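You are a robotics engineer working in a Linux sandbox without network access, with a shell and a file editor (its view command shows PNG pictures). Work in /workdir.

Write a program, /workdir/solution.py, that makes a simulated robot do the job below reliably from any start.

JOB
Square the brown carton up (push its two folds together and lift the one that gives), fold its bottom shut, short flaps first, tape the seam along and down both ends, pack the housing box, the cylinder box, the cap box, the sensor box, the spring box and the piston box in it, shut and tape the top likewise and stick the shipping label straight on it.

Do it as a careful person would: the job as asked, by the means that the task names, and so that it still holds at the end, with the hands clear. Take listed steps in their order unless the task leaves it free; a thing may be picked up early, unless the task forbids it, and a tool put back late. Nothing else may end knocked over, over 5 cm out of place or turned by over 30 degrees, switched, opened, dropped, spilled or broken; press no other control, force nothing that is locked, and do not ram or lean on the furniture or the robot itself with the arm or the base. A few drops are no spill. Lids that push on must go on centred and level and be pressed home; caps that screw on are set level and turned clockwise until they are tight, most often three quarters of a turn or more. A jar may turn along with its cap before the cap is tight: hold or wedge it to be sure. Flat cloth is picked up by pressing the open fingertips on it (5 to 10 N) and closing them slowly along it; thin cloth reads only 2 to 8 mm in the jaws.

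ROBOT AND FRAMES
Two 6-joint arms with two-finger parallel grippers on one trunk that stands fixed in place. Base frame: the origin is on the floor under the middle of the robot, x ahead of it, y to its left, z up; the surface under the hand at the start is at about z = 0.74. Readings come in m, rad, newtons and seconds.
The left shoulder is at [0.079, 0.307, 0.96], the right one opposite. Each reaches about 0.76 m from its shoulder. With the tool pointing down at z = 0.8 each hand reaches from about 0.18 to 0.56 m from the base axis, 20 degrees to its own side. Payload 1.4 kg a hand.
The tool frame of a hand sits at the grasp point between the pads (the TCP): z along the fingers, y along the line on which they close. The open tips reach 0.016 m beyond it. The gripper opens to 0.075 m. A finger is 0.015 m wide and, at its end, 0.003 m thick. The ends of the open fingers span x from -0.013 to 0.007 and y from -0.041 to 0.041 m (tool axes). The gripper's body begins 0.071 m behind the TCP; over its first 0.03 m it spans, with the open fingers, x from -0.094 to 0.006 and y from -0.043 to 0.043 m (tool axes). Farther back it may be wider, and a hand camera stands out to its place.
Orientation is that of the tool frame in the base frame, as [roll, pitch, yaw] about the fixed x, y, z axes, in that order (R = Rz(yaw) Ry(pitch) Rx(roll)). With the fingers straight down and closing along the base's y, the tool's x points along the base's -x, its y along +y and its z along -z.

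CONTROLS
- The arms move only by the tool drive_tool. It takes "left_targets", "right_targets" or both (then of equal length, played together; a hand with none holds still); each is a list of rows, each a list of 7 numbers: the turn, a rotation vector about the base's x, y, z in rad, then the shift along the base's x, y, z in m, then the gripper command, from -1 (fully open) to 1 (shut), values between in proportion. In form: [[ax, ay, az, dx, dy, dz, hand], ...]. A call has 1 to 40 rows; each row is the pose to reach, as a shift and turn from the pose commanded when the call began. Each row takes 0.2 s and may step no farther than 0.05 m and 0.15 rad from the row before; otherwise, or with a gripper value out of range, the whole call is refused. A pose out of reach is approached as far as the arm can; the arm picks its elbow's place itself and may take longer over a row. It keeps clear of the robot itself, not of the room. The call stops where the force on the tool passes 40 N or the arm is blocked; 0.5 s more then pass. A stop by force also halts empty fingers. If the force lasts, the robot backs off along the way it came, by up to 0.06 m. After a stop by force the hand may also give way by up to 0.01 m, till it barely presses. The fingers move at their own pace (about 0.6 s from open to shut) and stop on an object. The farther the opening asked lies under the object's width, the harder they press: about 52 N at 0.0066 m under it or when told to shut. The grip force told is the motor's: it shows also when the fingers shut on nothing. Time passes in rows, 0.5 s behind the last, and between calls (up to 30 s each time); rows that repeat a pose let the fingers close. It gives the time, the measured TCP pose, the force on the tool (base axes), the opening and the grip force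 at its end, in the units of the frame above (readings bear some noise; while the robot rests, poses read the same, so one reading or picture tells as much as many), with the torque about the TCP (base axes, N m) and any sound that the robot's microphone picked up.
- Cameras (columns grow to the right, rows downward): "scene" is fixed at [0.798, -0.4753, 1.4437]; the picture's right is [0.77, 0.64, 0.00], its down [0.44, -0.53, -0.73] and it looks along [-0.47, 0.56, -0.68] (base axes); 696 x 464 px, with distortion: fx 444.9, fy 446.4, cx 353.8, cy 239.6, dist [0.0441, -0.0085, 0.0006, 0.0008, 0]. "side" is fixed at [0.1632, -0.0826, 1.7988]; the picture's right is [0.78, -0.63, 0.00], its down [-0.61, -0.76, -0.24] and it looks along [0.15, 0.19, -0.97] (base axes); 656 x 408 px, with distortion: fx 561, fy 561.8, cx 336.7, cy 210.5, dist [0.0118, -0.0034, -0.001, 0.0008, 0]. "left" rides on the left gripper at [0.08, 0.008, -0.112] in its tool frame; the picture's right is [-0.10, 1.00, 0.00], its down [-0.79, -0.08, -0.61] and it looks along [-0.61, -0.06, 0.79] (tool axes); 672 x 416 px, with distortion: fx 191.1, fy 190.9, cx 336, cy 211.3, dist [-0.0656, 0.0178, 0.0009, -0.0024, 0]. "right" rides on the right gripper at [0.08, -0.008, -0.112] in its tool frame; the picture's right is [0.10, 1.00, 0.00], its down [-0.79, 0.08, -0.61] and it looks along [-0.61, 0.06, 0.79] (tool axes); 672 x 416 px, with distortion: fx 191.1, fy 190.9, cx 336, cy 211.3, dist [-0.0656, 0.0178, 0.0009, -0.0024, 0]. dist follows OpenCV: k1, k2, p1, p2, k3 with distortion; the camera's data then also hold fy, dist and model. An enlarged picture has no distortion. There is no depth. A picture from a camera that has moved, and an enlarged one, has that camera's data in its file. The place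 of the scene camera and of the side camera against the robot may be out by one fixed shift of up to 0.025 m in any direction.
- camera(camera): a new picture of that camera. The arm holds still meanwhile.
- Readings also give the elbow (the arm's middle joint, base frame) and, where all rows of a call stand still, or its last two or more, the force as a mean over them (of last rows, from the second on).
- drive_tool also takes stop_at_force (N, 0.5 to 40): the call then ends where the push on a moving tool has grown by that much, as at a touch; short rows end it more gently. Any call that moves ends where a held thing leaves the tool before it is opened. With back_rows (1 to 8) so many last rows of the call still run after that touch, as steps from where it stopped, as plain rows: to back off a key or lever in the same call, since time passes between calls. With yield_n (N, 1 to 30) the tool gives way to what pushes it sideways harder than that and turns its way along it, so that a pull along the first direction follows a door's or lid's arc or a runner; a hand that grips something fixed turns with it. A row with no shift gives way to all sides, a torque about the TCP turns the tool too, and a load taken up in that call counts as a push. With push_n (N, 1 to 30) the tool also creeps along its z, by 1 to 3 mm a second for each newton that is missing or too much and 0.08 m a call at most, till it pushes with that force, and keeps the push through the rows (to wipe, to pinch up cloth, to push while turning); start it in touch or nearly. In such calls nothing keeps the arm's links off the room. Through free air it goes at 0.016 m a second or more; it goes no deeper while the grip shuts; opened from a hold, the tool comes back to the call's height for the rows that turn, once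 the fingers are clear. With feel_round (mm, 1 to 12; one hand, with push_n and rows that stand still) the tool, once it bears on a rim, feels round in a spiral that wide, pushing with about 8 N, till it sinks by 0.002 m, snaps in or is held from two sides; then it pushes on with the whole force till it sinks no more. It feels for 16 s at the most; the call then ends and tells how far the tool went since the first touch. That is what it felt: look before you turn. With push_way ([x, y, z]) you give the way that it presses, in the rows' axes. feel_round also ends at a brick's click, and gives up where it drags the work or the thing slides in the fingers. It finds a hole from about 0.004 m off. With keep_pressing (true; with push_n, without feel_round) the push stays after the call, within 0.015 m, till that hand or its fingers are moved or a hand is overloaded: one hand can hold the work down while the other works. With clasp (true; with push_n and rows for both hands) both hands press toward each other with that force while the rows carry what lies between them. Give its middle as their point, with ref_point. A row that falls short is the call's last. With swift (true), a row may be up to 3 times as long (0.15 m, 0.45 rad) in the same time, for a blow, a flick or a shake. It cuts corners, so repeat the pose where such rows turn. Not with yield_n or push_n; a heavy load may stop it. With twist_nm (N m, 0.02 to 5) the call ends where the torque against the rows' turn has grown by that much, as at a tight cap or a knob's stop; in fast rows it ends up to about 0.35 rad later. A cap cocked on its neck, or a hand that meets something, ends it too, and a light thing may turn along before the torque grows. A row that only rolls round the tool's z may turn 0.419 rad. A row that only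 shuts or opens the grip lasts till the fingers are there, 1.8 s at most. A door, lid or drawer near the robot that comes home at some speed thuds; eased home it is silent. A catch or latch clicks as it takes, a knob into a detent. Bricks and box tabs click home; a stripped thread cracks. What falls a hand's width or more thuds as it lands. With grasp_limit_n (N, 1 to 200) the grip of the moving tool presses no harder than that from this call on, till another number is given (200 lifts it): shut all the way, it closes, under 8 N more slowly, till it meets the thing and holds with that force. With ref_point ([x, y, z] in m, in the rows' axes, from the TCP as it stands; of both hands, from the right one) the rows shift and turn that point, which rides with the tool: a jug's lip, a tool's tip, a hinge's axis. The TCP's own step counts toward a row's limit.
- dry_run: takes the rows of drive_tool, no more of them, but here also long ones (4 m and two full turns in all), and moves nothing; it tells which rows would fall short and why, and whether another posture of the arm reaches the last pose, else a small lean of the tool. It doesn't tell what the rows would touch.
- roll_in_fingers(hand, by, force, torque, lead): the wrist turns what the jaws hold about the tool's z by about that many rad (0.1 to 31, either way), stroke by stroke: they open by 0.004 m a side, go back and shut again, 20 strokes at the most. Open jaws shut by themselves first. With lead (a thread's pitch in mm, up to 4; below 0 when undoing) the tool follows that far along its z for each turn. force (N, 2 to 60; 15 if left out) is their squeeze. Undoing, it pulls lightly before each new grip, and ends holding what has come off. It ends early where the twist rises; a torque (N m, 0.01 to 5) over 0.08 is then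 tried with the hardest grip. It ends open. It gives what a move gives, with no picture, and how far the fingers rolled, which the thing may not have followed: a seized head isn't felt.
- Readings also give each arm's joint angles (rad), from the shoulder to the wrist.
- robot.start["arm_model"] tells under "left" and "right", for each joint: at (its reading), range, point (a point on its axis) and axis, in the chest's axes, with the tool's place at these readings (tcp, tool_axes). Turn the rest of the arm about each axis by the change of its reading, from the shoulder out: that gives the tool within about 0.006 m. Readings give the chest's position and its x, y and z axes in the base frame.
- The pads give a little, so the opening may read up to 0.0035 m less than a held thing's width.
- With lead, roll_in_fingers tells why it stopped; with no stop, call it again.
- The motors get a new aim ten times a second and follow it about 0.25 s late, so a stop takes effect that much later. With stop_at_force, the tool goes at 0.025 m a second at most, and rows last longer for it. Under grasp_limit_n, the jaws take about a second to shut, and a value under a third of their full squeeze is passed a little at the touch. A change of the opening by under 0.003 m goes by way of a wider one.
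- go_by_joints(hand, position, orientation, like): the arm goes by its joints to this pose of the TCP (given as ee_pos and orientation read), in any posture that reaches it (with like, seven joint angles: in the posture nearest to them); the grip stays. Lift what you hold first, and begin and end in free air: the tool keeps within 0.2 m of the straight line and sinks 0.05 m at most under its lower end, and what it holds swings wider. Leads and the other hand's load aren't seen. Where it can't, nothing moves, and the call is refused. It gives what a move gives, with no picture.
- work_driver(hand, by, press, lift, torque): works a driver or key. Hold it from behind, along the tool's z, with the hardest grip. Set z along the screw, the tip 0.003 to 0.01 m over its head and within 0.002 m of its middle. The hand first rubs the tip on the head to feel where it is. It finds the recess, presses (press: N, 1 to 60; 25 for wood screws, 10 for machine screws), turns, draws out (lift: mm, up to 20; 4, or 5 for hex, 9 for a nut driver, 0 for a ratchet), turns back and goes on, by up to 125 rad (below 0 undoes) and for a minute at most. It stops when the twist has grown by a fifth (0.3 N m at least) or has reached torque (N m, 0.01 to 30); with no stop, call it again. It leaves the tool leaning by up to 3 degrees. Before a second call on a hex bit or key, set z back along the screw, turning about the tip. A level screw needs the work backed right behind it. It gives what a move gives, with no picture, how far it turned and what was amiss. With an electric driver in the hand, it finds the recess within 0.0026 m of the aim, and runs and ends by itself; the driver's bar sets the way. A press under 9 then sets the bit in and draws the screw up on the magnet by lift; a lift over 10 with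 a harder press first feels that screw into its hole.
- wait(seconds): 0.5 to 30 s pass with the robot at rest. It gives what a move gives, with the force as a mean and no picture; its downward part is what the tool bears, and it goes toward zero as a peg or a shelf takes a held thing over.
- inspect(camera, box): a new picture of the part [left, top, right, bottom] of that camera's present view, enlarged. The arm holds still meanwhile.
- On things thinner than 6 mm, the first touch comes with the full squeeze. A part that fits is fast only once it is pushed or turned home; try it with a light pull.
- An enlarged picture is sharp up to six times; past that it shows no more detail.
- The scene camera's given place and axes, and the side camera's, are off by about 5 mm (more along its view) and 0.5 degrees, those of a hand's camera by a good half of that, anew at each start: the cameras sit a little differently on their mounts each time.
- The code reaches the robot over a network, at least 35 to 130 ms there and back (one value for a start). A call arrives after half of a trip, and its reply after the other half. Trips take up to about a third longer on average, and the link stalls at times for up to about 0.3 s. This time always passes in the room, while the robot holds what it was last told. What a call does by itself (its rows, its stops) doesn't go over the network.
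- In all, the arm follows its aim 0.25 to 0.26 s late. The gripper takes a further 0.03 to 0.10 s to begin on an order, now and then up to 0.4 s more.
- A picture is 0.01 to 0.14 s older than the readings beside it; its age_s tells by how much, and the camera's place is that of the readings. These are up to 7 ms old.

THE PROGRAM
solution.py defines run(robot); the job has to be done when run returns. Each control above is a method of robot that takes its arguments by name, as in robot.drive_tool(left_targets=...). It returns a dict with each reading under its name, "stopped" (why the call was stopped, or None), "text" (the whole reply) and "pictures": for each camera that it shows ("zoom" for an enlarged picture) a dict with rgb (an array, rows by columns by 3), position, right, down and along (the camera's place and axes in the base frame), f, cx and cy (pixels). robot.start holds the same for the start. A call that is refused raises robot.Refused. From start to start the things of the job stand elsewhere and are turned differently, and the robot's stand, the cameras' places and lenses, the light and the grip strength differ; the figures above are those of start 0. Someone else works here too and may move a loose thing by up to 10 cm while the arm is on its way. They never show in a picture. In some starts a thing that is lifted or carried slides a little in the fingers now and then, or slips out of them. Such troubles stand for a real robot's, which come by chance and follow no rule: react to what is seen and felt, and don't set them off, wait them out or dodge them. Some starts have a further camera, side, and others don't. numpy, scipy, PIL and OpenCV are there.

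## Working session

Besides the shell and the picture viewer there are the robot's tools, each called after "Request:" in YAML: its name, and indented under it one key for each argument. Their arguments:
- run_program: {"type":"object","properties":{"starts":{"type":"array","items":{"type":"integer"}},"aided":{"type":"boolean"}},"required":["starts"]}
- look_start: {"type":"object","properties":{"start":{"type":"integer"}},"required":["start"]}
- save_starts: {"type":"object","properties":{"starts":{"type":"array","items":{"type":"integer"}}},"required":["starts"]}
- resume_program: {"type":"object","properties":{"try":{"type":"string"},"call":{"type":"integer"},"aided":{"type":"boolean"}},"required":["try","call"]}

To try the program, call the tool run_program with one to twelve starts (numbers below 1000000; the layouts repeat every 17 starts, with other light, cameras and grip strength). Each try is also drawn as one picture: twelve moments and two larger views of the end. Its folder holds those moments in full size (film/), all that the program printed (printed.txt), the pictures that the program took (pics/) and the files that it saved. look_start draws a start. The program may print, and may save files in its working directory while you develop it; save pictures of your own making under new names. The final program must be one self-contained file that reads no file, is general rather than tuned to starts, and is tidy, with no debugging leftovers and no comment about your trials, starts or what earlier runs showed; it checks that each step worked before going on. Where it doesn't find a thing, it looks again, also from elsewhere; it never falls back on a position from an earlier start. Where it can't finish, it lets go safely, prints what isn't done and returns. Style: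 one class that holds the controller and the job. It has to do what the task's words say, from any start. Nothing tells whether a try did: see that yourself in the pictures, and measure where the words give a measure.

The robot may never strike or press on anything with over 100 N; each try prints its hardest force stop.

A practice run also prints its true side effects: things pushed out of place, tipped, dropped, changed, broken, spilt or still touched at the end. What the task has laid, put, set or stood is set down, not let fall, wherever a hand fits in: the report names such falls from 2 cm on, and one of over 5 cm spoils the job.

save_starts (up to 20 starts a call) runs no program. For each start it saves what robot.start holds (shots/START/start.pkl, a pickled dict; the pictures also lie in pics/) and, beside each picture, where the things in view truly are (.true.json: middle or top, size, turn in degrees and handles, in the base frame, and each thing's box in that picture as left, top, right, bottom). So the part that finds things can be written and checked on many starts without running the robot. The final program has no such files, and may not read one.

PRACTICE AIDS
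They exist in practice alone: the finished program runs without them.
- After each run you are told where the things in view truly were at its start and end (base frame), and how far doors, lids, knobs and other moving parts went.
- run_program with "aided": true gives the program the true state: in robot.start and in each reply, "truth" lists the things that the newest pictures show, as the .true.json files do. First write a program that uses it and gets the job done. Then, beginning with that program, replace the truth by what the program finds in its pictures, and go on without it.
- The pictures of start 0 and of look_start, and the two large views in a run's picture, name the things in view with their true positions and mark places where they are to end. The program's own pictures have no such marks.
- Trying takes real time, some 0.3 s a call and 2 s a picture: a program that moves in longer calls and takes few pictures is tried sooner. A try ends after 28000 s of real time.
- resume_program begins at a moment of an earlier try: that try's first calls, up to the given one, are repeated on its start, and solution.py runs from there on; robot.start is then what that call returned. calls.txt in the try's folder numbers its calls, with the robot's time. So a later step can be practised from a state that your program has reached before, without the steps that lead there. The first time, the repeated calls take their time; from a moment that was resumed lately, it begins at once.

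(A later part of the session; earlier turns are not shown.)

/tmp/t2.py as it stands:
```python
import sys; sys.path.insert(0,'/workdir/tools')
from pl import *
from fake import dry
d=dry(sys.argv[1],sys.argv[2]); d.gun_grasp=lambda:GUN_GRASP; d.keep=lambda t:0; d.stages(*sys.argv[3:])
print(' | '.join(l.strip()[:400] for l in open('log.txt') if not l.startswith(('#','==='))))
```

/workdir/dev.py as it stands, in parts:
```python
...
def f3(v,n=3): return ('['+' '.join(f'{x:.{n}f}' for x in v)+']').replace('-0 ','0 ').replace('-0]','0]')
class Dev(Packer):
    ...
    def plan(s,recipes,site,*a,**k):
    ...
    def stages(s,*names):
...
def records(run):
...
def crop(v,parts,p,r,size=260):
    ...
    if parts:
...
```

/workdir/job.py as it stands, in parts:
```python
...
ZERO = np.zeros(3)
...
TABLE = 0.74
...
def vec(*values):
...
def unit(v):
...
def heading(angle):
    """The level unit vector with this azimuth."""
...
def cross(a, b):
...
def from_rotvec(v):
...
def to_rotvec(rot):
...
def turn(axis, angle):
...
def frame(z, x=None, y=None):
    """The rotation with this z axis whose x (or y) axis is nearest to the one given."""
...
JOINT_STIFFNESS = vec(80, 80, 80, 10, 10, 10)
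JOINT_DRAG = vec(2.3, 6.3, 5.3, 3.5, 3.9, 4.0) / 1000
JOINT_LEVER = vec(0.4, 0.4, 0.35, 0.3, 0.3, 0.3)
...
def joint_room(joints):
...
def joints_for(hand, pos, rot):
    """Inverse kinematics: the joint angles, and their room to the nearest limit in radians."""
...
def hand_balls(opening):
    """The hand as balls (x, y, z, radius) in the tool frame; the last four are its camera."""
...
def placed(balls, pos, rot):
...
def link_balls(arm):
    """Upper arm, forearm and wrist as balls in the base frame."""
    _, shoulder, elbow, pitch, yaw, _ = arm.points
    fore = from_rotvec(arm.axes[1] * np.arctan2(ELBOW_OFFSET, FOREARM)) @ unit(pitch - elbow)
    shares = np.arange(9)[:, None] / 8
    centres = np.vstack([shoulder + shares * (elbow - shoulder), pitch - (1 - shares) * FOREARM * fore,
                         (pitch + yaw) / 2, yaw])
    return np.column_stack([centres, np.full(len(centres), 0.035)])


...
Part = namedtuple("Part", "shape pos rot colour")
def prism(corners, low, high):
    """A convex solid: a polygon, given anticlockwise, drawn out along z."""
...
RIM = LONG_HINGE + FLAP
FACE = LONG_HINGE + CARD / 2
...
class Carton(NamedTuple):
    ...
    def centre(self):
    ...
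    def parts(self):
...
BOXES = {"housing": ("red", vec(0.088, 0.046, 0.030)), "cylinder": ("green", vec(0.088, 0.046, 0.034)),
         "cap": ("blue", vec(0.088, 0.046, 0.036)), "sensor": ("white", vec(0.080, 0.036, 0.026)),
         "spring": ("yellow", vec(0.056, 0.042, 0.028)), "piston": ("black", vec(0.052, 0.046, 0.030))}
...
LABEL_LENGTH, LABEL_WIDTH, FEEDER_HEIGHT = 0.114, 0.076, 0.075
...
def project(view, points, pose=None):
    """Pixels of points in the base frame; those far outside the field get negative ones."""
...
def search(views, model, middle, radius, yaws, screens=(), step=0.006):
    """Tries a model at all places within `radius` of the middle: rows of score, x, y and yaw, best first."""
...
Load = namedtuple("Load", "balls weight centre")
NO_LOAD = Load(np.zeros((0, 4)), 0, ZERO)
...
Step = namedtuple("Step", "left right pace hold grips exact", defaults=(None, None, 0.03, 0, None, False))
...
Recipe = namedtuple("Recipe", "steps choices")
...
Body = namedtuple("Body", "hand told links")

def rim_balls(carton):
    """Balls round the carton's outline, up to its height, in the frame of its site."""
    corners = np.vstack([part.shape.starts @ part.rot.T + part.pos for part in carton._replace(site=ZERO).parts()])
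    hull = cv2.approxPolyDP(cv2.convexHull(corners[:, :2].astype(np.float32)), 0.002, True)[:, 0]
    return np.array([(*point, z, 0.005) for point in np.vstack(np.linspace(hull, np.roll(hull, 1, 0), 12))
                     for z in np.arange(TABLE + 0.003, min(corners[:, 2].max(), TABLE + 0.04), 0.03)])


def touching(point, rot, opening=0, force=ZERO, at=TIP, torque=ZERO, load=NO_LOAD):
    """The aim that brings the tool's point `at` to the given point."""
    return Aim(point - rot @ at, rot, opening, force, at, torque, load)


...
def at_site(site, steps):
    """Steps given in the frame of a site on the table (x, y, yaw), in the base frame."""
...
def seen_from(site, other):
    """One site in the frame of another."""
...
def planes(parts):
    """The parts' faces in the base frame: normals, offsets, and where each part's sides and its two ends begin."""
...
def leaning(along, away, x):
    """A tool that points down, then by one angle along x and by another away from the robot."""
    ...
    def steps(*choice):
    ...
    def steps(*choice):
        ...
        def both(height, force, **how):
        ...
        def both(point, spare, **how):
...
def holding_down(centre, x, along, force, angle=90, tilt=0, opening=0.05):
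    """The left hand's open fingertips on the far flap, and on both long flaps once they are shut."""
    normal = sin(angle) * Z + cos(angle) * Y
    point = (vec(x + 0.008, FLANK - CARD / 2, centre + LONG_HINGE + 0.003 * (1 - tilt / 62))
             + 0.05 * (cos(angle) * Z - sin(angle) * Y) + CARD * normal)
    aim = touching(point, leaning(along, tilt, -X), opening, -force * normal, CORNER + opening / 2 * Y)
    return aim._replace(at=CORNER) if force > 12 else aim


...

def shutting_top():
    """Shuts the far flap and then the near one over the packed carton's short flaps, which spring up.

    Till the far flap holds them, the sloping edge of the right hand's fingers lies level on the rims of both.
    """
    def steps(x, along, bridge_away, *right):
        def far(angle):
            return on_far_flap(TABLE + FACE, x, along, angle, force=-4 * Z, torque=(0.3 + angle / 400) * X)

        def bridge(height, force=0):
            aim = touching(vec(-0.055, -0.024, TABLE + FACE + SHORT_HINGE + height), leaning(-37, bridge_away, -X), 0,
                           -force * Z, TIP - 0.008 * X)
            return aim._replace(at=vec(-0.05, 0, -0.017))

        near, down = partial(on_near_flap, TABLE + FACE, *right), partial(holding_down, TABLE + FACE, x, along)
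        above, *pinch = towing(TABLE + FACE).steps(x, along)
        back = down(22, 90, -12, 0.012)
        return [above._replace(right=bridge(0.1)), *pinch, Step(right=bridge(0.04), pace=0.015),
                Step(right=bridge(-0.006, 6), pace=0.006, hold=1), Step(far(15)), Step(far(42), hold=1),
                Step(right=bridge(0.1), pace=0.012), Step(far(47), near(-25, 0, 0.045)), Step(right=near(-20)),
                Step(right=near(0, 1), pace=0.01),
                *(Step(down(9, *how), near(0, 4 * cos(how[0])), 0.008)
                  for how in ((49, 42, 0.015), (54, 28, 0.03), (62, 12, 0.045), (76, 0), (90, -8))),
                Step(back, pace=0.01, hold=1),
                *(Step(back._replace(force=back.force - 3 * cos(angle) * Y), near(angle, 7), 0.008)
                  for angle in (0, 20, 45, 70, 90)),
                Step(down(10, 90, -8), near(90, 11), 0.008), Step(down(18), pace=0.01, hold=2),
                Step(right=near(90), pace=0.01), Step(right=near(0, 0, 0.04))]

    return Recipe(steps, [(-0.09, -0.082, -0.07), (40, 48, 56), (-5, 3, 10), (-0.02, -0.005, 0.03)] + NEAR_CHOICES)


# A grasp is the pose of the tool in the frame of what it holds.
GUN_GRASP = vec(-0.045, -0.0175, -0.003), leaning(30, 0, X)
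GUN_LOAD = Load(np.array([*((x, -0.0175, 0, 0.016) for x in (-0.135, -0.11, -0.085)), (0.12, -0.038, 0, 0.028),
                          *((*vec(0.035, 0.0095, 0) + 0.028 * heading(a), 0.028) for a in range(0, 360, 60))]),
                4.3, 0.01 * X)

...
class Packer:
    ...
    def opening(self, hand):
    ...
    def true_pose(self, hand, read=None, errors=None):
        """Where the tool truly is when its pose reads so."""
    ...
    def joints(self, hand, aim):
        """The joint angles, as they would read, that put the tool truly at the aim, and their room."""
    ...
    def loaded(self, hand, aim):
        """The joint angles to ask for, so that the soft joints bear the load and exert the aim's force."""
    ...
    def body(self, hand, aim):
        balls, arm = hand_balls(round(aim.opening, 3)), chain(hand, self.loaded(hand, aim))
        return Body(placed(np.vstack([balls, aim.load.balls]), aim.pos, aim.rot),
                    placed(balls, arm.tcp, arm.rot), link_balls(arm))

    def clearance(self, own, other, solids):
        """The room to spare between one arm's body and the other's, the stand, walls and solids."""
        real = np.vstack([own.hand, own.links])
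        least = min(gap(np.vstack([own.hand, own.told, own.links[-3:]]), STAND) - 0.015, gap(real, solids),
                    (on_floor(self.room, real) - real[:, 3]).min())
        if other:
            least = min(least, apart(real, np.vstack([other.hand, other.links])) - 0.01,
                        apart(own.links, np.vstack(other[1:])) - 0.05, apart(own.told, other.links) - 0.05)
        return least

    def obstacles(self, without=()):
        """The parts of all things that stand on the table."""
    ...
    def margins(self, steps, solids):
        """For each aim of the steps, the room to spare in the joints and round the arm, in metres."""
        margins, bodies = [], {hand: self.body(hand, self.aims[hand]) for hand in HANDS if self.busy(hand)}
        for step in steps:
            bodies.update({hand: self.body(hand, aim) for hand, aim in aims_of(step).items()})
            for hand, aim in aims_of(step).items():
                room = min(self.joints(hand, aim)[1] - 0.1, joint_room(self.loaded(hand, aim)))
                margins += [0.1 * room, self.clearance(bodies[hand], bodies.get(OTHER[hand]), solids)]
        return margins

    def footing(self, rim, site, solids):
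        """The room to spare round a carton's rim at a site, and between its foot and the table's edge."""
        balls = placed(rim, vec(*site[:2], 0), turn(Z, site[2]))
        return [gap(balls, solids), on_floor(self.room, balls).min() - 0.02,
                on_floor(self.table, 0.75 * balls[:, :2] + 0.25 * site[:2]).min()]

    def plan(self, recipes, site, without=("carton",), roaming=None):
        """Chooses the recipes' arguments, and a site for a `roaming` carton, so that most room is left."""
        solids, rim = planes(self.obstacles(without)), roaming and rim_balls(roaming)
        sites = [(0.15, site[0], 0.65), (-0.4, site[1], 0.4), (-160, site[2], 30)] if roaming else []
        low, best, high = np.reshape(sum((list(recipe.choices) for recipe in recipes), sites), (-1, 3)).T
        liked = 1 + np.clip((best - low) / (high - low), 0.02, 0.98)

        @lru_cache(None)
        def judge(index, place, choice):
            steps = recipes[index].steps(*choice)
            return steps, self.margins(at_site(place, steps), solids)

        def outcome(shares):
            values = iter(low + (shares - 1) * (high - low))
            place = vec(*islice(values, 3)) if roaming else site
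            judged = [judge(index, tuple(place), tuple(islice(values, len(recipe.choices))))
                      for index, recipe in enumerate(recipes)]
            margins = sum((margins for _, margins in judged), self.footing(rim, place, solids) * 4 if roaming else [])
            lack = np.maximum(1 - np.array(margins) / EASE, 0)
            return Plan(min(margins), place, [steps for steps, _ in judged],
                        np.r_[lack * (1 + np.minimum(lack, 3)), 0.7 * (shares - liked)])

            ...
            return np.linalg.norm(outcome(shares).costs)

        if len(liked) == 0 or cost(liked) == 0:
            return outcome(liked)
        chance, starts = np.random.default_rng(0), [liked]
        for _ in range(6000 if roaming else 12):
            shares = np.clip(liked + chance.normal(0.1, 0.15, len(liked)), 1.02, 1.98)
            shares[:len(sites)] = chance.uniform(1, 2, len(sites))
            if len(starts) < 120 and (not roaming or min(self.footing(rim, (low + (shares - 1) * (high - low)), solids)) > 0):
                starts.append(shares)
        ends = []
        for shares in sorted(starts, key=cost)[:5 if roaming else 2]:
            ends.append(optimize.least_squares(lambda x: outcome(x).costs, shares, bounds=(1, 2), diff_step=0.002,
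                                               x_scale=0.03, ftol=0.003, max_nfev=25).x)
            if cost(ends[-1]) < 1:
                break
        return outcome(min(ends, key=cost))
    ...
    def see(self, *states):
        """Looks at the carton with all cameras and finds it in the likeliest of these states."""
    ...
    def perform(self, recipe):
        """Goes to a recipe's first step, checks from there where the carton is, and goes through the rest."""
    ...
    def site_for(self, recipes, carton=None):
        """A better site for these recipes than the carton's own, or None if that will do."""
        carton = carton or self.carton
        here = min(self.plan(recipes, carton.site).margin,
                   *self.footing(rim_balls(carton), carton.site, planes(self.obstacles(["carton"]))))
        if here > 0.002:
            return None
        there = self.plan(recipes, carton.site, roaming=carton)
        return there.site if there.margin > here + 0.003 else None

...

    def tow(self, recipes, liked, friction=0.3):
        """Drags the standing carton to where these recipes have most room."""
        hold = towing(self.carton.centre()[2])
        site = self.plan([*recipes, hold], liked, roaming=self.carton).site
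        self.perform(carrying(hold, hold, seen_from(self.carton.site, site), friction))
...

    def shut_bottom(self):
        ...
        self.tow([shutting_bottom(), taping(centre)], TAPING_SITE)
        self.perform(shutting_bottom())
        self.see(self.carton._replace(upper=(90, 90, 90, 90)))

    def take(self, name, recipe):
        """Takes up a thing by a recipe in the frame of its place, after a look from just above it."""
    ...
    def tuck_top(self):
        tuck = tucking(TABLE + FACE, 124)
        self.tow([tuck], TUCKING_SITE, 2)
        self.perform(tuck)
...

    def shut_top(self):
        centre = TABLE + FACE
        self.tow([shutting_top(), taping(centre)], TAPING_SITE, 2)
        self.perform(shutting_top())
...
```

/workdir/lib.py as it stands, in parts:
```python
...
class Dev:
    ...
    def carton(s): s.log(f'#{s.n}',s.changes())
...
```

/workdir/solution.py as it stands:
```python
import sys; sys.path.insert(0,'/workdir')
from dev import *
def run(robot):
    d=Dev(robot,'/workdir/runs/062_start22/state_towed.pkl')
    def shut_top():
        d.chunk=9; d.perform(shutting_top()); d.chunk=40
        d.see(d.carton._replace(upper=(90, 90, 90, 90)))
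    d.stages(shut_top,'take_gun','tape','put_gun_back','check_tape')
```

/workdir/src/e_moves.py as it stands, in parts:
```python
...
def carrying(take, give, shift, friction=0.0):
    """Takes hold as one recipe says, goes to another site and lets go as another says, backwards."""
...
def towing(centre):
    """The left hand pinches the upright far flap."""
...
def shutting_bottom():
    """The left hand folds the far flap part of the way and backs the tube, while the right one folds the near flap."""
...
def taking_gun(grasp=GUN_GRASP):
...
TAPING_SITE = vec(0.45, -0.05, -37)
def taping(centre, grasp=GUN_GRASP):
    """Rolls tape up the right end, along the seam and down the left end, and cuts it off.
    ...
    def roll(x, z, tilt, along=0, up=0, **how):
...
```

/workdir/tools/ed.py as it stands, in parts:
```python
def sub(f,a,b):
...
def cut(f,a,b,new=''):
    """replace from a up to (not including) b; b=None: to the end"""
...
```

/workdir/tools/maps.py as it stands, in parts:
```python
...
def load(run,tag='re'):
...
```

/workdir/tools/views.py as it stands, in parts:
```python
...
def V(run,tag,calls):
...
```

Request:
resume_program:
  try: "062_start22"
  call: 346
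  aided: true

```text
start 22: the program ran to its end; ended at 1049 s after 20 calls; force stops 0; side effects: pk carton front top is still touched; pk carton back top is still touched; picture: runs/064_start22/film.png
truly, at the start (base frame, m): housing box middle [0.559, 0.381, 0.763], turned -103.0 degrees; brown carton inside top [0.429, 0.017, 0.818], turned -93.0 degrees; cylinder box middle [0.526, 0.255, 0.765], turned -108.0 degrees; cap box middle [0.482, 0.401, 0.766], turned -106.0 degrees; sensor box middle [0.449, 0.275, 0.761], turned -102.0 degrees; spring box middle [0.411, 0.42, 0.762], turned -101.0 degrees; piston box middle [0.378, 0.294, 0.763], turned -107.0 degrees; shipping label middle [0.593, -0.413, 0.815], turned -107.0 degrees; brown carton back bottom flap middle [0.376, -0.13, 0.751], turned to 0.0 degrees (shut 90.0, open 0.0); brown carton front bottom flap middle [0.385, 0.019, 0.742], turned to 0.0 degrees (shut 90.0, open 0.0); brown carton left bottom flap middle [0.391, 0.054, 0.748], turned to 0.0 degrees (shut 90.0, open 0.0); brown carton back wall middle [0.459, -0.135, 0.751], turned to 178.0 degrees (shut 90.0, open 0.0); brown carton left wall middle [0.47, 0.049, 0.748], turned to 2.0 degrees (shut 90.0, open 0.0); order board middle [0.46, 0.337, 0.744], turned -105.0 degrees; brown carton back top flap middle [0.543, -0.14, 0.751], turned to 0.0 degrees (shut 90.0, open 0.0); brown carton front top flap middle [0.552, 0.009, 0.742], turned to 0.0 degrees (shut 90.0, open 0.0)
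truly, at the end (base frame, m): brown carton middle [0.474, -0.136, 0.787], turned -55.0 degrees; housing box middle [0.467, -0.207, 0.762], turned 120.0 degrees; cylinder box middle [0.418, -0.241, 0.764], turned 125.0 degrees; cap box middle [0.366, -0.165, 0.765], turned 119.0 degrees; sensor box middle [0.417, -0.135, 0.76], turned -57.0 degrees; spring box middle [0.39, -0.197, 0.796], turned 125.0 degrees; piston box middle [0.436, -0.161, 0.791], turned -55.0 degrees; shipping label middle [0.593, -0.413, 0.815], turned -107.0 degrees; brown carton left top flap middle [0.371, -0.12, 0.829], turned to 89.4 degrees (shut 90.0, open 0.0); brown carton back top flap middle [0.352, -0.227, 0.871], turned to 2.4 degrees (shut 90.0, open 0.0); brown carton left wall middle [0.348, -0.09, 0.787], turned to 87.6 degrees (shut 90.0, open 0.0); brown carton front top flap middle [0.443, -0.157, 0.84], turned to 79.2 degrees (shut 90.0, open 0.0); brown carton left bottom flap middle [0.371, -0.12, 0.745], turned to 89.7 degrees (shut 90.0, open 0.0); brown carton back wall middle [0.351, -0.228, 0.787], turned to 92.4 degrees (shut 90.0, open 0.0); brown carton right top flap middle [0.453, -0.243, 0.83], turned to 88.6 degrees (shut 90.0, open 0.0); brown carton front bottom flap middle [0.442, -0.158, 0.742], turned to 90.0 degrees (shut 90.0, open 0.0)
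truly, parts that move: brown carton back bottom flap turns from 90 (shut) to 0 (open) degrees: 0 at the start, 0 to 90 on the way, 90 at the end; brown carton front bottom flap turns from 90 (shut) to 0 (open) degrees: 0 at the start, 0 to 90.3 on the way, 90 at the end; brown carton left bottom flap turns from 90 (shut) to 0 (open) degrees: 0 at the start, 0 to 90 on the way, 89.7 at the end; brown carton back wall turns from 90 (shut) to 0 (open) degrees: 178 at the start, 92.4 to 178 on the way, 92.4 at the end; brown carton left wall turns from 90 (shut) to 0 (open) degrees: 2 at the start, 2 to 87.6 on the way, 87.6 at the end; brown carton back top flap turns from 90 (shut) to 0 (open) degrees: 0 at the start, -3.7 to 3.8 on the way, 2.4 at the end; brown carton front top flap turns from 90 (shut) to 0 (open) degrees: 0 at the start, -1.4 to 90.3 on the way, 79.2 at the end; brown carton left top flap turns from 90 (shut) to 0 (open) degrees: 1 at the start, 1 to 109.4 on the way, 89.4 at the end
```

```bash
cd /workdir && cat runs/$(ls runs | tail -1)/log.txt | cut -c1-150
```

```text
   fit4 0.83 [415 -182 -57] c93 [66 -2 66 1] err[-1 0 0 0]
#353 perform L op2.6 R 
#354 perform L op2.6 R 
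#355 perform L op2.6 RF[-3 0 5] ltf=73 rtf=72
#356 perform LF[6 -4 2] op2.6 Re[-1 -2 -4]F[0 1 5] ltf=101 ktf=-4 ftf=9
#357 perform Le[-2 4 -2]F[-1 1 7] op2.6 Re[1 -3 -11] ltf=88 ktf=-2 ftf=42
#358 perform Le[-1 4 -2]F[-2 2 8] op2.6 R rtf=84
#359 perform Le[-2 4 -1]F[0 0 6] op2.6 RF[-5 1 -1] ftf=43
#360 perform LF[-1 2 6] op2.6 R ftf=46
#361 perform Le[-4 1 -5] R ktf=3
#362 perform Le[-6 1 -7]F[4 3 6] op45.3 Re[4 -2 -1] cap[365 -165 765 120 2]
#363 perform Le[-10 5 -13]F[1 0 12] R ftf=90 rtf=90
#364 perform Le[-3 -10 5] R ftf=78 !! stopped in row 4 (left hand): the arm was blocked (hand on something outside); the commanded pose is now the mea
FAIL <function run.<locals>.shut_top at 0x7f9dcb490ea0> RuntimeError('a move ended early (stopped in row 4 (left hand): the arm was blocked (hand on s
=== fail call 364 t=1049 real=42
```

```bash
cd /workdir && cat > /tmp/t3.py <<'EOF'
import sys; sys.path.insert(0,'/workdir/tools')
from views import *
for run,prev in(('052_start22','050_start22/state_tuck_bottom'),('059_start22','054_start22/state_take_gun'),('063_start22','062_start22/state_half'),('064_start22','062_start22/state_towed')):
    sent=pickle.load(open(f'/workdir/runs/{prev}.pkl','rb'))['sent']; o=[]
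    for n,c,a,r in records('/workdir/runs/'+run):
        if c!='drive_tool': continue
        for h in HANDS:
            if h+'_targets' in a:
                k=int(re.search(r'row (\d+)',r['stopped'])[1])-1 if r['stopped'] else -1
                t=np.array(a[h+'_targets'][k]); sent[h]=(sent[h][0]+t[3:6],from_rotvec(t[:3])@sent[h][1])
                R=Rotation.from_euler('xyz',r[h+'_orientation']).as_matrix()
                o.append((round(np.linalg.norm(sent[h][0]-r[h+'_ee_pos'])*1e3),round(np.linalg.norm(to_rotvec(sent[h][1]@R.T)),2),f3(joints_for(h,*sent[h])[0]-joints_for(h,np.array(r[h+'_ee_pos']),R)[0],2),n,h[0],bool(r['stopped'])))
    print(run,*sorted(o)[-2:])
EOF
python /tmp/t3.py; grep -l "arm was blocked" runs/0[0-4]*/log.txt | head; grep -h "perform" runs/052_start22/log.txt | tail -4 | cut -c1-120
```

```text
052_start22 (103, np.float64(0.35), '[0.00 0.09 0.08 0.17 -0.03 0.01]', 123, 'l', False) (103, np.float64(0.35), '[0.00 0.09 0.08 0.17 -0.03 0.01]', 124, 'l', False)
059_start22 (102, np.float64(0.35), '[0.01 0.09 0.08 0.18 -0.03 0.00]', 151, 'l', False) (102, np.float64(0.35), '[0.01 0.10 0.08 0.17 -0.03 0.01]', 144, 'l', False)
063_start22 (91, np.float64(0.28), '[0.00 0.07 0.04 0.16 -0.04 0.03]', 365, 'l', False) (169, np.float64(0.55), '[0.00 0.12 0.08 0.35 -0.03 0.04]', 366, 'l', True)
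064_start22 (98, np.float64(0.3), '[-0.01 0.07 0.05 0.18 0.02 0.00]', 363, 'l', False) (158, np.float64(0.52), '[-0.01 0.11 0.07 0.34 0.05 -0.01]', 364, 'l', True)
runs/008_start10/log.txt
runs/029_start10/log.txt
#121 perform Le[-6 1 -13]F[3 2 6] op27.6 Re[4 -4 -4]F[0 -2 13] carton[340 -141 861 -42 90] kbf=71
#122 perform Le[-5 5 -10]F[3 1 6] Re[2 -6 -4]F[0 -1 14] carton[338 -144 861 -41 90] lbf=101 kbf=66
#123 perform Le[-4 11 -10]F[0 1 16] Re[3 -5 -4]F[1 -1 11] kbf=89
#124 perform Le[-4 11 -10]F[1 2 17] R 
```

```bash
cd /workdir; cat > /tmp/e.py <<'EOF'
import sys; sys.path.insert(0,'/workdir/tools')
from ed import *
sub('e_moves','def steps(x, along, bridge_away, *right):','def steps(x, along, hold_along, bridge_away, *right):')
sub('e_moves','''        near, down = partial(on_near_flap, TABLE + FACE, *right), partial(holding_down, TABLE + FACE, x, along)
''','''        def down(force, angle=90, tilt=0, opening=0.05):
            return holding_down(TABLE + FACE, x, np.interp(tilt, (0, 45), (hold_along, along)), force, angle, tilt, opening)

        near = partial(on_near_flap, TABLE + FACE, *right)
''')
sub('e_moves','back = down(22, 90, -12, 0.012)','back = down(20, 90, -14, 0.012)')
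sub('e_moves','(76, 0), (90, -8))','(76, 0), (90, -14))')
sub('e_moves','down(10, 90, -8)','down(10, 90, -14)')
sub('e_moves','(40, 48, 56), (-5, 3, 10)','(40, 48, 56), (15, 28, 45), (-5, 3, 10)')
sub('f_core','''                room = min(self.joints(hand, aim)[1] - 0.1, joint_room(self.loaded(hand, aim)))
''','''                (joints, room), told = self.joints(hand, aim), self.loaded(hand, aim)
                room = min(room - 0.1, joint_room(told), 2 * (JOINT_GIVE - np.abs(told - joints).max()))
''')
sub('b_arm','JOINT_DRAG =','JOINT_GIVE = 0.24\nJOINT_DRAG =')
EOF
python /tmp/e.py; sed -i 's/d.chunk=9/d.chunk=14/' solution.py
```

```text
(no output)
```

Request:
resume_program:
  try: "062_start22"
  call: 346
  aided: true

```text
start 22: the program ran to its end; ended at 1065 s after 24 calls; force stops 0; side effects: pk carton is still touched; pk carton left top is still touched; pk carton front top is still touched; picture: runs/065_start22/film.png
truly, at the start (base frame, m): housing box middle [0.559, 0.381, 0.763], turned -103.0 degrees; brown carton inside top [0.429, 0.017, 0.818], turned -93.0 degrees; cylinder box middle [0.526, 0.255, 0.765], turned -108.0 degrees; cap box middle [0.482, 0.401, 0.766], turned -106.0 degrees; sensor box middle [0.449, 0.275, 0.761], turned -102.0 degrees; spring box middle [0.411, 0.42, 0.762], turned -101.0 degrees; piston box middle [0.378, 0.294, 0.763], turned -107.0 degrees; shipping label middle [0.593, -0.413, 0.815], turned -107.0 degrees; brown carton back bottom flap middle [0.376, -0.13, 0.751], turned to 0.0 degrees (shut 90.0, open 0.0); brown carton front bottom flap middle [0.385, 0.019, 0.742], turned to 0.0 degrees (shut 90.0, open 0.0); brown carton left bottom flap middle [0.391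, 0.054, 0.748], turned to 0.0 degrees (shut 90.0, open 0.0); brown carton back wall middle [0.459, -0.135, 0.751], turned to 178.0 degrees (shut 90.0, open 0.0); brown carton left wall middle [0.47, 0.049, 0.748], turned to 2.0 degrees (shut 90.0, open 0.0); order board middle [0.46, 0.337, 0.744], turned -105.0 degrees; brown carton back top flap middle [0.543, -0.14, 0.751], turned to 0.0 degrees (shut 90.0, open 0.0); brown carton front top flap middle [0.552, 0.009, 0.742], turned to 0.0 degrees (shut 90.0, open 0.0)
truly, at the end (base frame, m): brown carton middle [0.467, -0.134, 0.787], turned -49.0 degrees; housing box middle [0.469, -0.204, 0.762], turned 126.0 degrees; cylinder box middle [0.424, -0.242, 0.764], turned 131.0 degrees; cap box middle [0.361, -0.174, 0.765], turned 125.0 degrees; sensor box middle [0.41, -0.14, 0.76], turned -52.0 degrees; spring box middle [0.391, -0.203, 0.796], turned 132.0 degrees; piston box middle [0.434, -0.161, 0.79], turned -49.0 degrees; shipping label middle [0.593, -0.413, 0.815], turned -107.0 degrees; brown carton left top flap middle [0.36, -0.128, 0.814], turned to 113.2 degrees (shut 90.0, open 0.0); brown carton left wall middle [0.337, -0.102, 0.787], turned to 88.9 degrees (shut 90.0, open 0.0); brown carton front top flap middle [0.46, -0.141, 0.87], turned to 14.6 degrees (shut 90.0, open 0.0); brown carton left bottom flap middle [0.362, -0.13, 0.745], turned to 89.7 degrees (shut 90.0, open 0.0); brown carton front bottom flap middle [0.439, -0.159, 0.742], turned to 90.0 degrees (shut 90.0, open 0.0); brown carton back top flap middle [0.376, -0.218, 0.857], turned to 50.5 degrees (shut 90.0, open 0.0); brown carton back bottom flap middle [0.383, -0.212, 0.742], turned to 90.0 degrees (shut 90.0, open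 0.0); brown carton back wall middle [0.354, -0.238, 0.787], turned to 91.1 degrees (shut 90.0, open 0.0)
truly, parts that move: brown carton back bottom flap turns from 90 (shut) to 0 (open) degrees: 0 at the start, 0 to 90.1 on the way, 90 at the end; brown carton front bottom flap turns from 90 (shut) to 0 (open) degrees: 0 at the start, 0 to 90.2 on the way, 90 at the end; brown carton left bottom flap turns from 90 (shut) to 0 (open) degrees: 0 at the start, 0 to 89.9 on the way, 89.7 at the end; brown carton back wall turns from 90 (shut) to 0 (open) degrees: 178 at the start, 91.1 to 178 on the way, 91.1 at the end; brown carton left wall turns from 90 (shut) to 0 (open) degrees: 2 at the start, 2 to 88.9 on the way, 88.9 at the end; brown carton back top flap turns from 90 (shut) to 0 (open) degrees: 0 at the start, -3.3 to 90.3 on the way, 50.5 at the end; brown carton front top flap turns from 90 (shut) to 0 (open) degrees: 0 at the start, -0.7 to 46.8 on the way, 14.6 at the end; brown carton left top flap turns from 90 (shut) to 0 (open) degrees: 66.6 at the start, 66.6 to 113.2 on the way, 113.2 at the end
```

```bash
cd /workdir && cat runs/$(ls runs | tail -1)/log.txt | cut -c1-150 | tail -n +6
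```

```text
#357 perform LF[0 1 5] op2.5 R ftf=47
#358 perform Le[-3 4 -4]F[4 0 7] R ktf=3
#359 perform Le[18 31 -17]F[1 4 16] op12.5 Re[0 -6 -1] carton[464 -138 787 -52 90] ktf=6 ltf=91 ftf=3
#360 perform Le[15 31 -17]F[3 4 18] Re[-4 -6 -6]F[0 -5 4] carton[468 -134 787 -49 90] ktf=42 ftf=1 rtf=87
#361 perform Le[13 27 -15]F[5 1 10] Re[-3 -4 -5]F[-1 -1 10] ktf=90 rtf=90
#362 perform Le[16 31 -18]F[5 1 12] Re[-3 -3 -4]F[1 -1 8] ltf=113 ftf=14
#363 perform Le[16 31 -18]F[5 2 14] R ktf=50
#365 rtf=88
   fit4 0.52 [415 -187 -48] c93 [80 81 90 94] err[0 -1 0 1]
   fit4W 0.53 [414 -186 -48] c93 [80 95 91 94] err[0 0 0 1]
FAIL <function run.<locals>.shut_top at 0x7ff0f7794ea0> RuntimeError('the carton is not as it should be')
=== fail call 368 t=1063 real=62
```

```bash
cd /workdir; cat > /tmp/e.py <<'EOF'
import sys; sys.path.insert(0,'/workdir/tools')
from ed import *
cut('e_moves','def shutting_top(','# A grasp is the pose','''def shutting_top():
    """Shuts the far flap and then the near one over the packed carton's short flaps, which spring up.

    Till the far flap holds them, the sloping edge of the right hand's fingers lies level on the rims of both.
    """
    def steps(along, hold_along, bridge_away, *right):
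        def far(angle):
            return pinch(angle, force=-3 * Z, torque=(0.3 + angle / 400) * X)

        def bridge(height, force=0):
            aim = touching(vec(-0.055, -0.024, TABLE + FACE + SHORT_HINGE + height), leaning(-37, bridge_away, -X), 0,
                           -force * Z, TIP - 0.008 * X)
            return aim._replace(at=vec(-0.05, 0, -0.017))

        def down(force, angle=90, tilt=0, opening=0.05):
            lean = np.interp(tilt, (0, 62), (hold_along, along))
            return holding_down(TABLE + FACE, -0.078 - max(tilt, 0) / 4000, lean, force, angle, tilt, opening)

        near, pinch = partial(on_near_flap, TABLE + FACE, *right), partial(on_far_flap, TABLE + FACE, -0.096, along)
        back = down(20, 90, -14, 0.012)
        return [Step(pinch(0, 0.04, 0.045), bridge(0.1)), Step(pinch(0, 0.04), pace=0.015),
                Step(pinch(), hold=4, grips=CARD), Step(right=bridge(0.04), pace=0.015),
                Step(right=bridge(-0.006, 6), pace=0.006, hold=1), Step(far(15)), Step(far(40), hold=1),
                Step(right=bridge(0.1), pace=0.012), Step(right=near(-25, 0, 0.045)), Step(far(53), near(-20)),
                Step(far(68), near(0, 1), 0.01, 1),
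                *(Step(down(11, *how), near(0, 6 * cos(how[0])), 0.008)
                  for how in ((68, 58, 0.015), (70, 40, 0.03), (74, 20, 0.045), (80, 0), (90, -14))),
                Step(back, pace=0.01, hold=1),
                *(Step(back._replace(force=back.force - 3 * cos(angle) * Y), near(angle, 7), 0.008)
                  for angle in (0, 20, 45, 70, 90)),
                Step(down(10, 90, -14), near(90, 11), 0.008), Step(down(18), pace=0.01, hold=2),
                Step(right=near(90), pace=0.01), Step(right=near(0, 0, 0.04))]

    return Recipe(steps, [(66, 70, 76), (15, 28, 45), (-5, 3, 10), (-0.02, -0.005, 0.03)] + NEAR_CHOICES)


''')
sub('e_moves',"             + 0.05 * (cos(angle) * Z - sin(angle) * Y) + CARD * normal)","             + np.interp(angle, (65, 90), (0.055, 0.05)) * (cos(angle) * Z - sin(angle) * Y) + CARD * normal)")
EOF
python /tmp/e.py
```

```text
(no output)
```

Request:
resume_program:
  try: "062_start22"
  call: 346
  aided: true

```text
start 22: the program ran to its end; ended at 1083 s after 30 calls; force stops 1, the hardest at 40 N; side effects: pk carton back top is still touched; pk carton front top is still touched; pk gun is still touched; picture: runs/066_start22/film.png
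truly, at the start (base frame, m): housing box middle [0.559, 0.381, 0.763], turned -103.0 degrees; brown carton inside top [0.429, 0.017, 0.818], turned -93.0 degrees; cylinder box middle [0.526, 0.255, 0.765], turned -108.0 degrees; cap box middle [0.482, 0.401, 0.766], turned -106.0 degrees; sensor box middle [0.449, 0.275, 0.761], turned -102.0 degrees; spring box middle [0.411, 0.42, 0.762], turned -101.0 degrees; piston box middle [0.378, 0.294, 0.763], turned -107.0 degrees; shipping label middle [0.593, -0.413, 0.815], turned -107.0 degrees; brown carton back bottom flap middle [0.376, -0.13, 0.751], turned to 0.0 degrees (shut 90.0, open 0.0); brown carton front bottom flap middle [0.385, 0.019, 0.742], turned to 0.0 degrees (shut 90.0, open 0.0); brown carton left bottom flap middle [0.391, 0.054, 0.748], turned to 0.0 degrees (shut 90.0, open 0.0); brown carton back wall middle [0.459, -0.135, 0.751], turned to 178.0 degrees (shut 90.0, open 0.0); brown carton left wall middle [0.47, 0.049, 0.748], turned to 2.0 degrees (shut 90.0, open 0.0); order board middle [0.46, 0.337, 0.744], turned -105.0 degrees; brown carton back top flap middle [0.543, -0.14, 0.751], turned to 0.0 degrees (shut 90.0, open 0.0); brown carton front top flap middle [0.552, 0.009, 0.742], turned to 0.0 degrees (shut 90.0, open 0.0)
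truly, at the end (base frame, m): brown carton middle [0.488, -0.129, 0.787], turned -32.0 degrees; cylinder box middle [0.48, -0.248, 0.764], turned 149.0 degrees; spring box middle [0.437, -0.219, 0.796], turned 148.0 degrees; shipping label middle [0.593, -0.413, 0.815], turned -107.0 degrees; brown carton left top flap middle [0.389, -0.156, 0.83], turned to 89.4 degrees (shut 90.0, open 0.0); red tape gun middle [0.424, -0.463, 0.769], turned -75.0 degrees; brown carton left wall middle [0.355, -0.138, 0.787], turned to 87.5 degrees (shut 90.0, open 0.0); brown carton front top flap middle [0.469, -0.161, 0.841], turned to 78.0 degrees (shut 90.0, open 0.0); brown carton back top flap middle [0.433, -0.231, 0.839], turned to 81.2 degrees (shut 90.0, open 0.0); brown carton left bottom flap middle [0.389, -0.156, 0.745], turned to 89.7 degrees (shut 90.0, open 0.0); brown carton back wall middle [0.413, -0.263, 0.787], turned to 92.5 degrees (shut 90.0, open 0.0); brown carton back bottom flap middle [0.433, -0.231, 0.742], turned to 90.0 degrees (shut 90.0, open 0.0); brown carton right top flap middle [0.513, -0.236, 0.829], turned to 89.5 degrees (shut 90.0, open 0.0); label feeder middle [0.618, -0.421, 0.777], turned -107.0 degrees; brown carton right wall middle [0.546, -0.255, 0.787], turned to 87.5 degrees (shut 90.0, open 0.0); brown carton right bottom flap middle [0.513, -0.236, 0.745], turned to 89.7 degrees (shut 90.0, open 0.0)
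truly, parts that move: brown carton back bottom flap turns from 90 (shut) to 0 (open) degrees: 0 at the start, 0 to 90.1 on the way, 90 at the end; brown carton front bottom flap turns from 90 (shut) to 0 (open) degrees: 0 at the start, 0 to 90.2 on the way, 90 at the end; brown carton left bottom flap turns from 90 (shut) to 0 (open) degrees: 0 at the start, 0 to 89.9 on the way, 89.7 at the end; brown carton back wall turns from 90 (shut) to 0 (open) degrees: 178 at the start, 92.5 to 178 on the way, 92.5 at the end; brown carton left wall turns from 90 (shut) to 0 (open) degrees: 2 at the start, 2 to 87.5 on the way, 87.5 at the end; brown carton back top flap turns from 90 (shut) to 0 (open) degrees: 0 at the start, -3.1 to 90.3 on the way, 81.2 at the end; brown carton front top flap turns from 90 (shut) to 0 (open) degrees: 0 at the start, -0.6 to 90.3 on the way, 78 at the end; brown carton left top flap turns from 90 (shut) to 0 (open) degrees: 66.6 at the start, 66.5 to 97.2 on the way, 89.4 at the end
```

```bash
cd /workdir && cat runs/$(ls runs | tail -1)/log.txt | cut -c1-150
```

```text
   plan shuttin m2  4s
   fit4 0.90 [415 -182 -57] c93 [67 -1 66 1] err[0 0 0 0]
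#353 perform Le[-3 2 -2] op2.5 R 
#354 perform Le[-3 2 -2] op2.5 Re[-1 -3 -4]F[-2 1 5] ltf=97 ktf=-3
#355 perform L op2.5 Re[-1 -3 -8] ltf=88 ktf=-2 ftf=39 rtf=83
#356 perform LF[-1 0 4] op2.5 RF[4 0 -1] 
#357 perform L op2.5 R housing[467 -212 762 118 0] cylinder[417 -244 764 123 0] cap[367 -166 765 117 2] sensor[420 -138 760 -59 5] ktf=3 ftf=68 rtf=87
#358 perform Le[-10 -4 -9]F[2 2 6] Re[8 0 0] carton[474 -136 787 -46 90] ktf=6 ltf=96 ftf=69
#359 perform Le[-9 5 -8]F[3 -5 11] R carton[474 -133 787 -41 90] ltf=90 ktf=2 ftf=90 rtf=90
#360 perform Le[-14 4 -10]F[-3 4 16] Re[9 1 1]F[-7 -2 1] ktf=18
#361 perform Le[-23 -3 -5]F[-4 0 18] Re[3 4 -3]F[1 2 7] ktf=89
#362 perform Le[-11 4 -9]F[-1 -1 15] Re[3 4 -5]F[1 2 9] 
#363 perform Le[-11 4 -9]F[-1 0 16] R 
   fit4 0.76 [429 -192 -41] c94 [89 78 85 90] err[0 1 0 0]
   fit4W 0.76 [429 -192 -41] c94 [89 78 85 90] err[0 1 0 0]
=== shut_top call 368 t=1066 real=91
   plan taking_ m-2  0s
#374 take Re[27 -1 19] carton[488 -129 787 -32 90] gun[427 -463 769 -78 0] ftf=78 ktf=81 !! stopped in row 9 (right hand): the force on the tool passe
FAIL take_gun RuntimeError('a move ended early (stopped in row 9 (right hand): the force on the tool passed its limit at 40 N (the readings are from a
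=== fail call 374 t=1082 real=113
#376 gun[424 -463 769 -75 0]
```

```bash
cd /workdir && python - <<'EOF'
import sys; sys.path.insert(0,'/workdir/tools')
from views import *
d,v=V('066_start22','fail',[375,376])
p,R=d.true_pose('right'); B=placed(hand_balls(.06),p,R); B=np.vstack([B,d.body('right',Aim(p,R,.06)).links[-3:]]); c=p-.08*R[:,2]; I=[]
for w in v:
    im=(255*(crop(w,None,c,.17,520)/255)**.6).astype(np.uint8); m=project(w,c)[0]; k=260/(.17*w['focal'][0]/((c-w['pose'][0])@w['pose'][1][:,2]))
    for b in B:
        if b[3]>.012: cv2.circle(im,tuple(((project(w,b[:3])[0]-m)*k+260).astype(int).tolist()),int(b[3]/.17*260),(0,255,255),1)
    I.append(im)
cv2.imwrite('/workdir/v/a.png',np.hstack(I))
EOF
```

```text
(no output)
```

View /workdir/v/a.png

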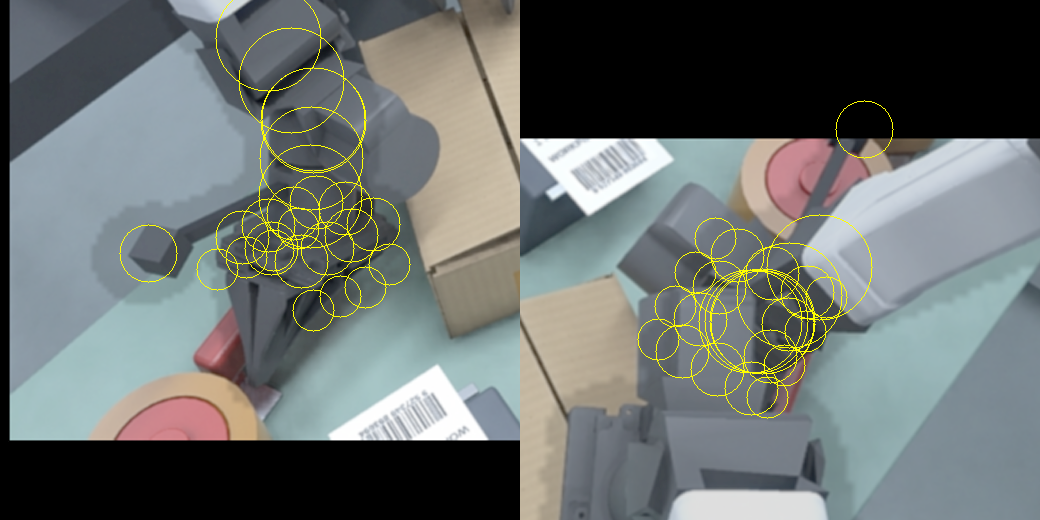

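```bash
cd /workdir && python - <<'EOF'
import sys; sys.path.insert(0,'/workdir/tools')
from ed import *
sub('b_arm','''                         (pitch + yaw) / 2, yaw])''','''                         (pitch + yaw) / 2 + 0.02 * motor, yaw, yaw + 0.04 * motor])''')
sub('b_arm','''    shares = np.arange(9)[:, None] / 8
''','''    shares, motor = np.arange(9)[:, None] / 8, cross(unit(yaw - pitch), arm.axes[3])
''')
sub('f_core','own.links[-3:]','own.links[-4:]')
from views import *
I=[]
for run,tag,n,h in(('066_start22','fail',375,'right'),('062_start22','half',352,'right'),('062_start22','half',353,'right'),('062_start22','half',360,'left')):
    d,(w,)=V(run,tag,[n]); p,R=d.true_pose(h); b=d.body(h,Aim(p,R,d.opening(h))); B=np.vstack([b.hand[-7:-4],b.links[-5:]]); c=b.links[-2,:3]
    im=(255*(crop(w,None,c,.13,300)/255)**.6).astype(np.uint8); m=project(w,c)[0]; k=150/(.13*w['focal'][0]/((c-w['pose'][0])@w['pose'][1][:,2]))
    for b in B: cv2.circle(im,tuple(((project(w,b[:3])[0]-m)*k+150).astype(int).tolist()),int(b[3]/.13*150),(0,255,255),1)
    I.append(im)
cv2.imwrite('/workdir/v/a.png',np.hstack(I))
EOF
```

```text
(no output)
```

View /workdir/v/a.png

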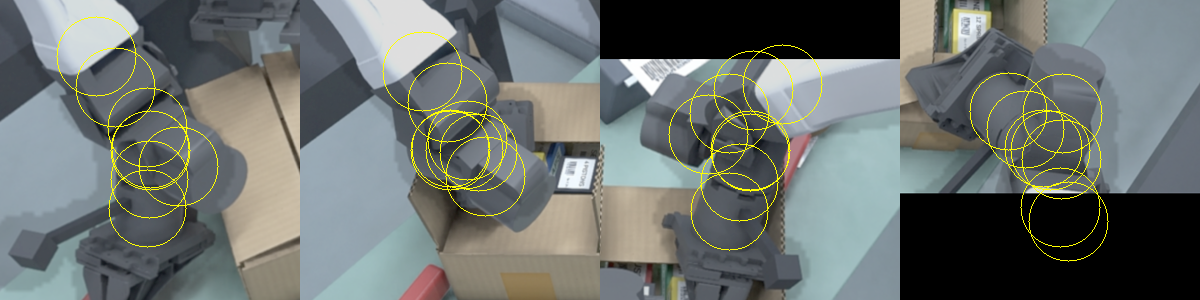

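```bash
cd /workdir; cat > /tmp/e.py <<'EOF'
import sys; sys.path.insert(0,'/workdir/tools')
from ed import *
sub('b_arm','(pitch + yaw) / 2 + 0.02 * motor, yaw, yaw + 0.04 * motor])','(pitch + yaw) / 2, yaw, yaw + 0.035 * motor, yaw + 0.07 * motor])')
sub('b_arm','"""Upper arm, forearm and wrist as balls in the base frame."""','"""Upper arm, forearm and wrist as balls in the base frame; the last two are a motor that juts out."""')
sub('f_core','own.links[-4:]','own.links[-3:]')
cut('f_core','        return Body(placed(','    def clearance(','''        links = link_balls(arm)
        return Body(np.vstack([placed(np.vstack([balls, aim.load.balls]), aim.pos, aim.rot), links[-2:]]),
                    placed(balls, arm.tcp, arm.rot), links[:-2])

''')
cut('d_aims','def rim_balls(','def touching(','''def hull(points):
    return cv2.approxPolyDP(cv2.convexHull(np.float32(points)[:, :2].copy()), 0.002, True)[:, 0]


def rim_balls(carton):
    """Balls round the foot of the carton's outline, in the frame of its site."""
    corners = np.vstack([part.shape.starts @ part.rot.T + part.pos for part in carton._replace(site=ZERO).parts()])
    points = np.vstack(np.linspace(hull(corners), np.roll(hull(corners), 1, 0), 12))
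    return np.array([(*point, z, 0.005) for point in points
                     for z in np.arange(TABLE + 0.003, min(corners[:, 2].max(), TABLE + 0.04), 0.03)])


def shadow(balls, height):
    """An upright solid round those of the balls that reach below this height."""
    rings = [ball[:3] + ball[3] * heading(angle) for ball in balls if ball[2] - ball[3] < height
             for angle in range(0, 360, 45)]
    return Part(prism(hull(rings), 0, height), ZERO, np.eye(3), "")


''')
sub('f_core','without=("carton",), roaming=None):','without=("carton",), roaming=None, reserved=()):')
sub('f_core','''        solids, rim = planes(self.obstacles(without)), roaming and rim_balls(roaming)
''','''        solids = planes(self.obstacles(without))
        footing = partial(self.footing, roaming and rim_balls(roaming), planes([*self.obstacles(without), *reserved]))
''')
sub('f_core','def footing(self, rim, site, solids):','def footing(self, rim, solids, site):')
sub('f_core','self.footing(rim, place, solids) * 4','footing(place) * 4')
sub('f_core','min(self.footing(rim, (low + (shares - 1) * (high - low)), solids))','min(footing(low + (shares - 1) * (high - low)))')
sub('h_carton','self.footing(rim_balls(carton), carton.site, planes(self.obstacles(["carton"])))','self.footing(rim_balls(carton), planes(self.obstacles(["carton"])), carton.site)')
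cut('h_carton','    def tow(','        self.perform(shutting_bottom())','''    def tow(self, recipes, liked, reserved=()):
        """Drags the standing carton to where these recipes have most room."""
        hold, friction = towing(self.carton.centre()[2]), 0.3 + 0.25 * len(set(BOXES) - set(self.places))
        site = self.plan([*recipes, hold], liked, roaming=self.carton, reserved=reserved).site
        self.perform(carrying(hold, hold, seen_from(self.carton.site, site), friction))
        self.see(self.carton._replace(site=site), self.carton)

    def room_for_gun(self):
        """The space that the carton must leave for the hand that takes the gun."""
        body = self.body("right", at_site(self.places["gun"], taking_gun())[1].right)
        return shadow(np.vstack([body.hand, body.links]) + (0, 0, 0, 0.008), self.carton.centre()[2] + FACE)

    def shut_bottom(self):
        self.tow([shutting_bottom(), taping(TABLE + RIM)], TAPING_SITE, [self.room_for_gun()])
''')
sub('h_carton','TUCKING_SITE, 2)','TUCKING_SITE)')
sub('h_carton','''        centre = TABLE + FACE
        self.tow([shutting_top(), taping(centre)], TAPING_SITE, 2)''','''        self.tow([shutting_top(), taping(TABLE + FACE)], TAPING_SITE, [self.room_for_gun()])''')
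cut('e_moves','            lean = np.interp(tilt, (0, 62)','        near, pinch =','''            x, lean = (np.interp(tilt, (-14, 35), ends) for ends in ((-0.076, -0.092), (hold_along, along)))
            return holding_down(TABLE + FACE, x, lean, force, angle, tilt, opening)

''')
cut('e_moves','                Step(far(68), near(0, 1)','                Step(back, pace','''                Step(far(74), near(0), 0.01, 1),
                *(Step(down(*how), near(0, 2), 0.008) for how in (
                    (8, 73, 60, 0.011), (8, 73, 35, 0.018), (10, 77, 15, 0.026), (12, 90, -14, 0.03))),
''')
open('/workdir/src/e_moves.py','a').write('''

LABEL_LOAD = Load(np.array([(x, 0, z, 0.02) for x in (-0.025, 0.025) for z in (0.05, 0.1)]), 0, ZERO)


def on_label(middle, hand_roll, back=0.0, up=0.0, opening=0, load=NO_LOAD):
    """The right hand at the free end of a label that lies with its middle at this point."""
    return touching(middle + vec(-0.043 - back, 0, up), turn(Y, 35) @ frame(X, x=hand_roll * Y), opening, load=load)


def taking_label(hand_roll):
    """Pinches the end that sticks out of the feeder and peels the label off."""
    at = partial(on_label, (TABLE + FEEDER_HEIGHT) * Z, hand_roll)
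    return [Step(right=at(0.05, 0.06, 0.035)), Step(right=at(0.025, 0.01, 0.035), pace=0.015),
            Step(right=at(0, -0.001, 0.035), pace=0.005, exact=True), Step(right=at(0, 0.002), hold=4),
            Step(right=at(0.01, 0.02), pace=0.005), Step(right=at(0.04, 0.11, load=LABEL_LOAD), pace=0.01)]


''')
EOF
python /tmp/e.py; tail -c 300 src/e_moves.py | cat -A | tail -3 | cut -c1-40; python tools/lint.py x | head -1; cat > solution.py <<'EOF'
import sys; sys.path.insert(0,'/workdir')
from dev import *
def run(robot):
    d=Dev(robot,'/workdir/runs/062_start22/state_tuck_top.pkl')
    d.chunk=25
    def take_label(): d.take('label',Recipe(partial(taking_label,-1),[]))
    d.stages('shut_top','take_gun','tape','put_gun_back','check_tape',take_label)
EOF
python /tmp/t2.py 062_start22 tuck_top shut_top take_gun tape put_gun_back
```

```text
            Step(right=at(0.01, 0.02), p
$
$
undefined: {'f3', 'unroll'} {'corner', 'upper', 'lower', 'site', 'lying', 'n', 'log'} 1776 lines
plan shuttin taping. towing. m3 [440 -147 -51] 46s | plan shuttin m3  3s | plan taping. m5  3s | plan taping. m5  3s
```

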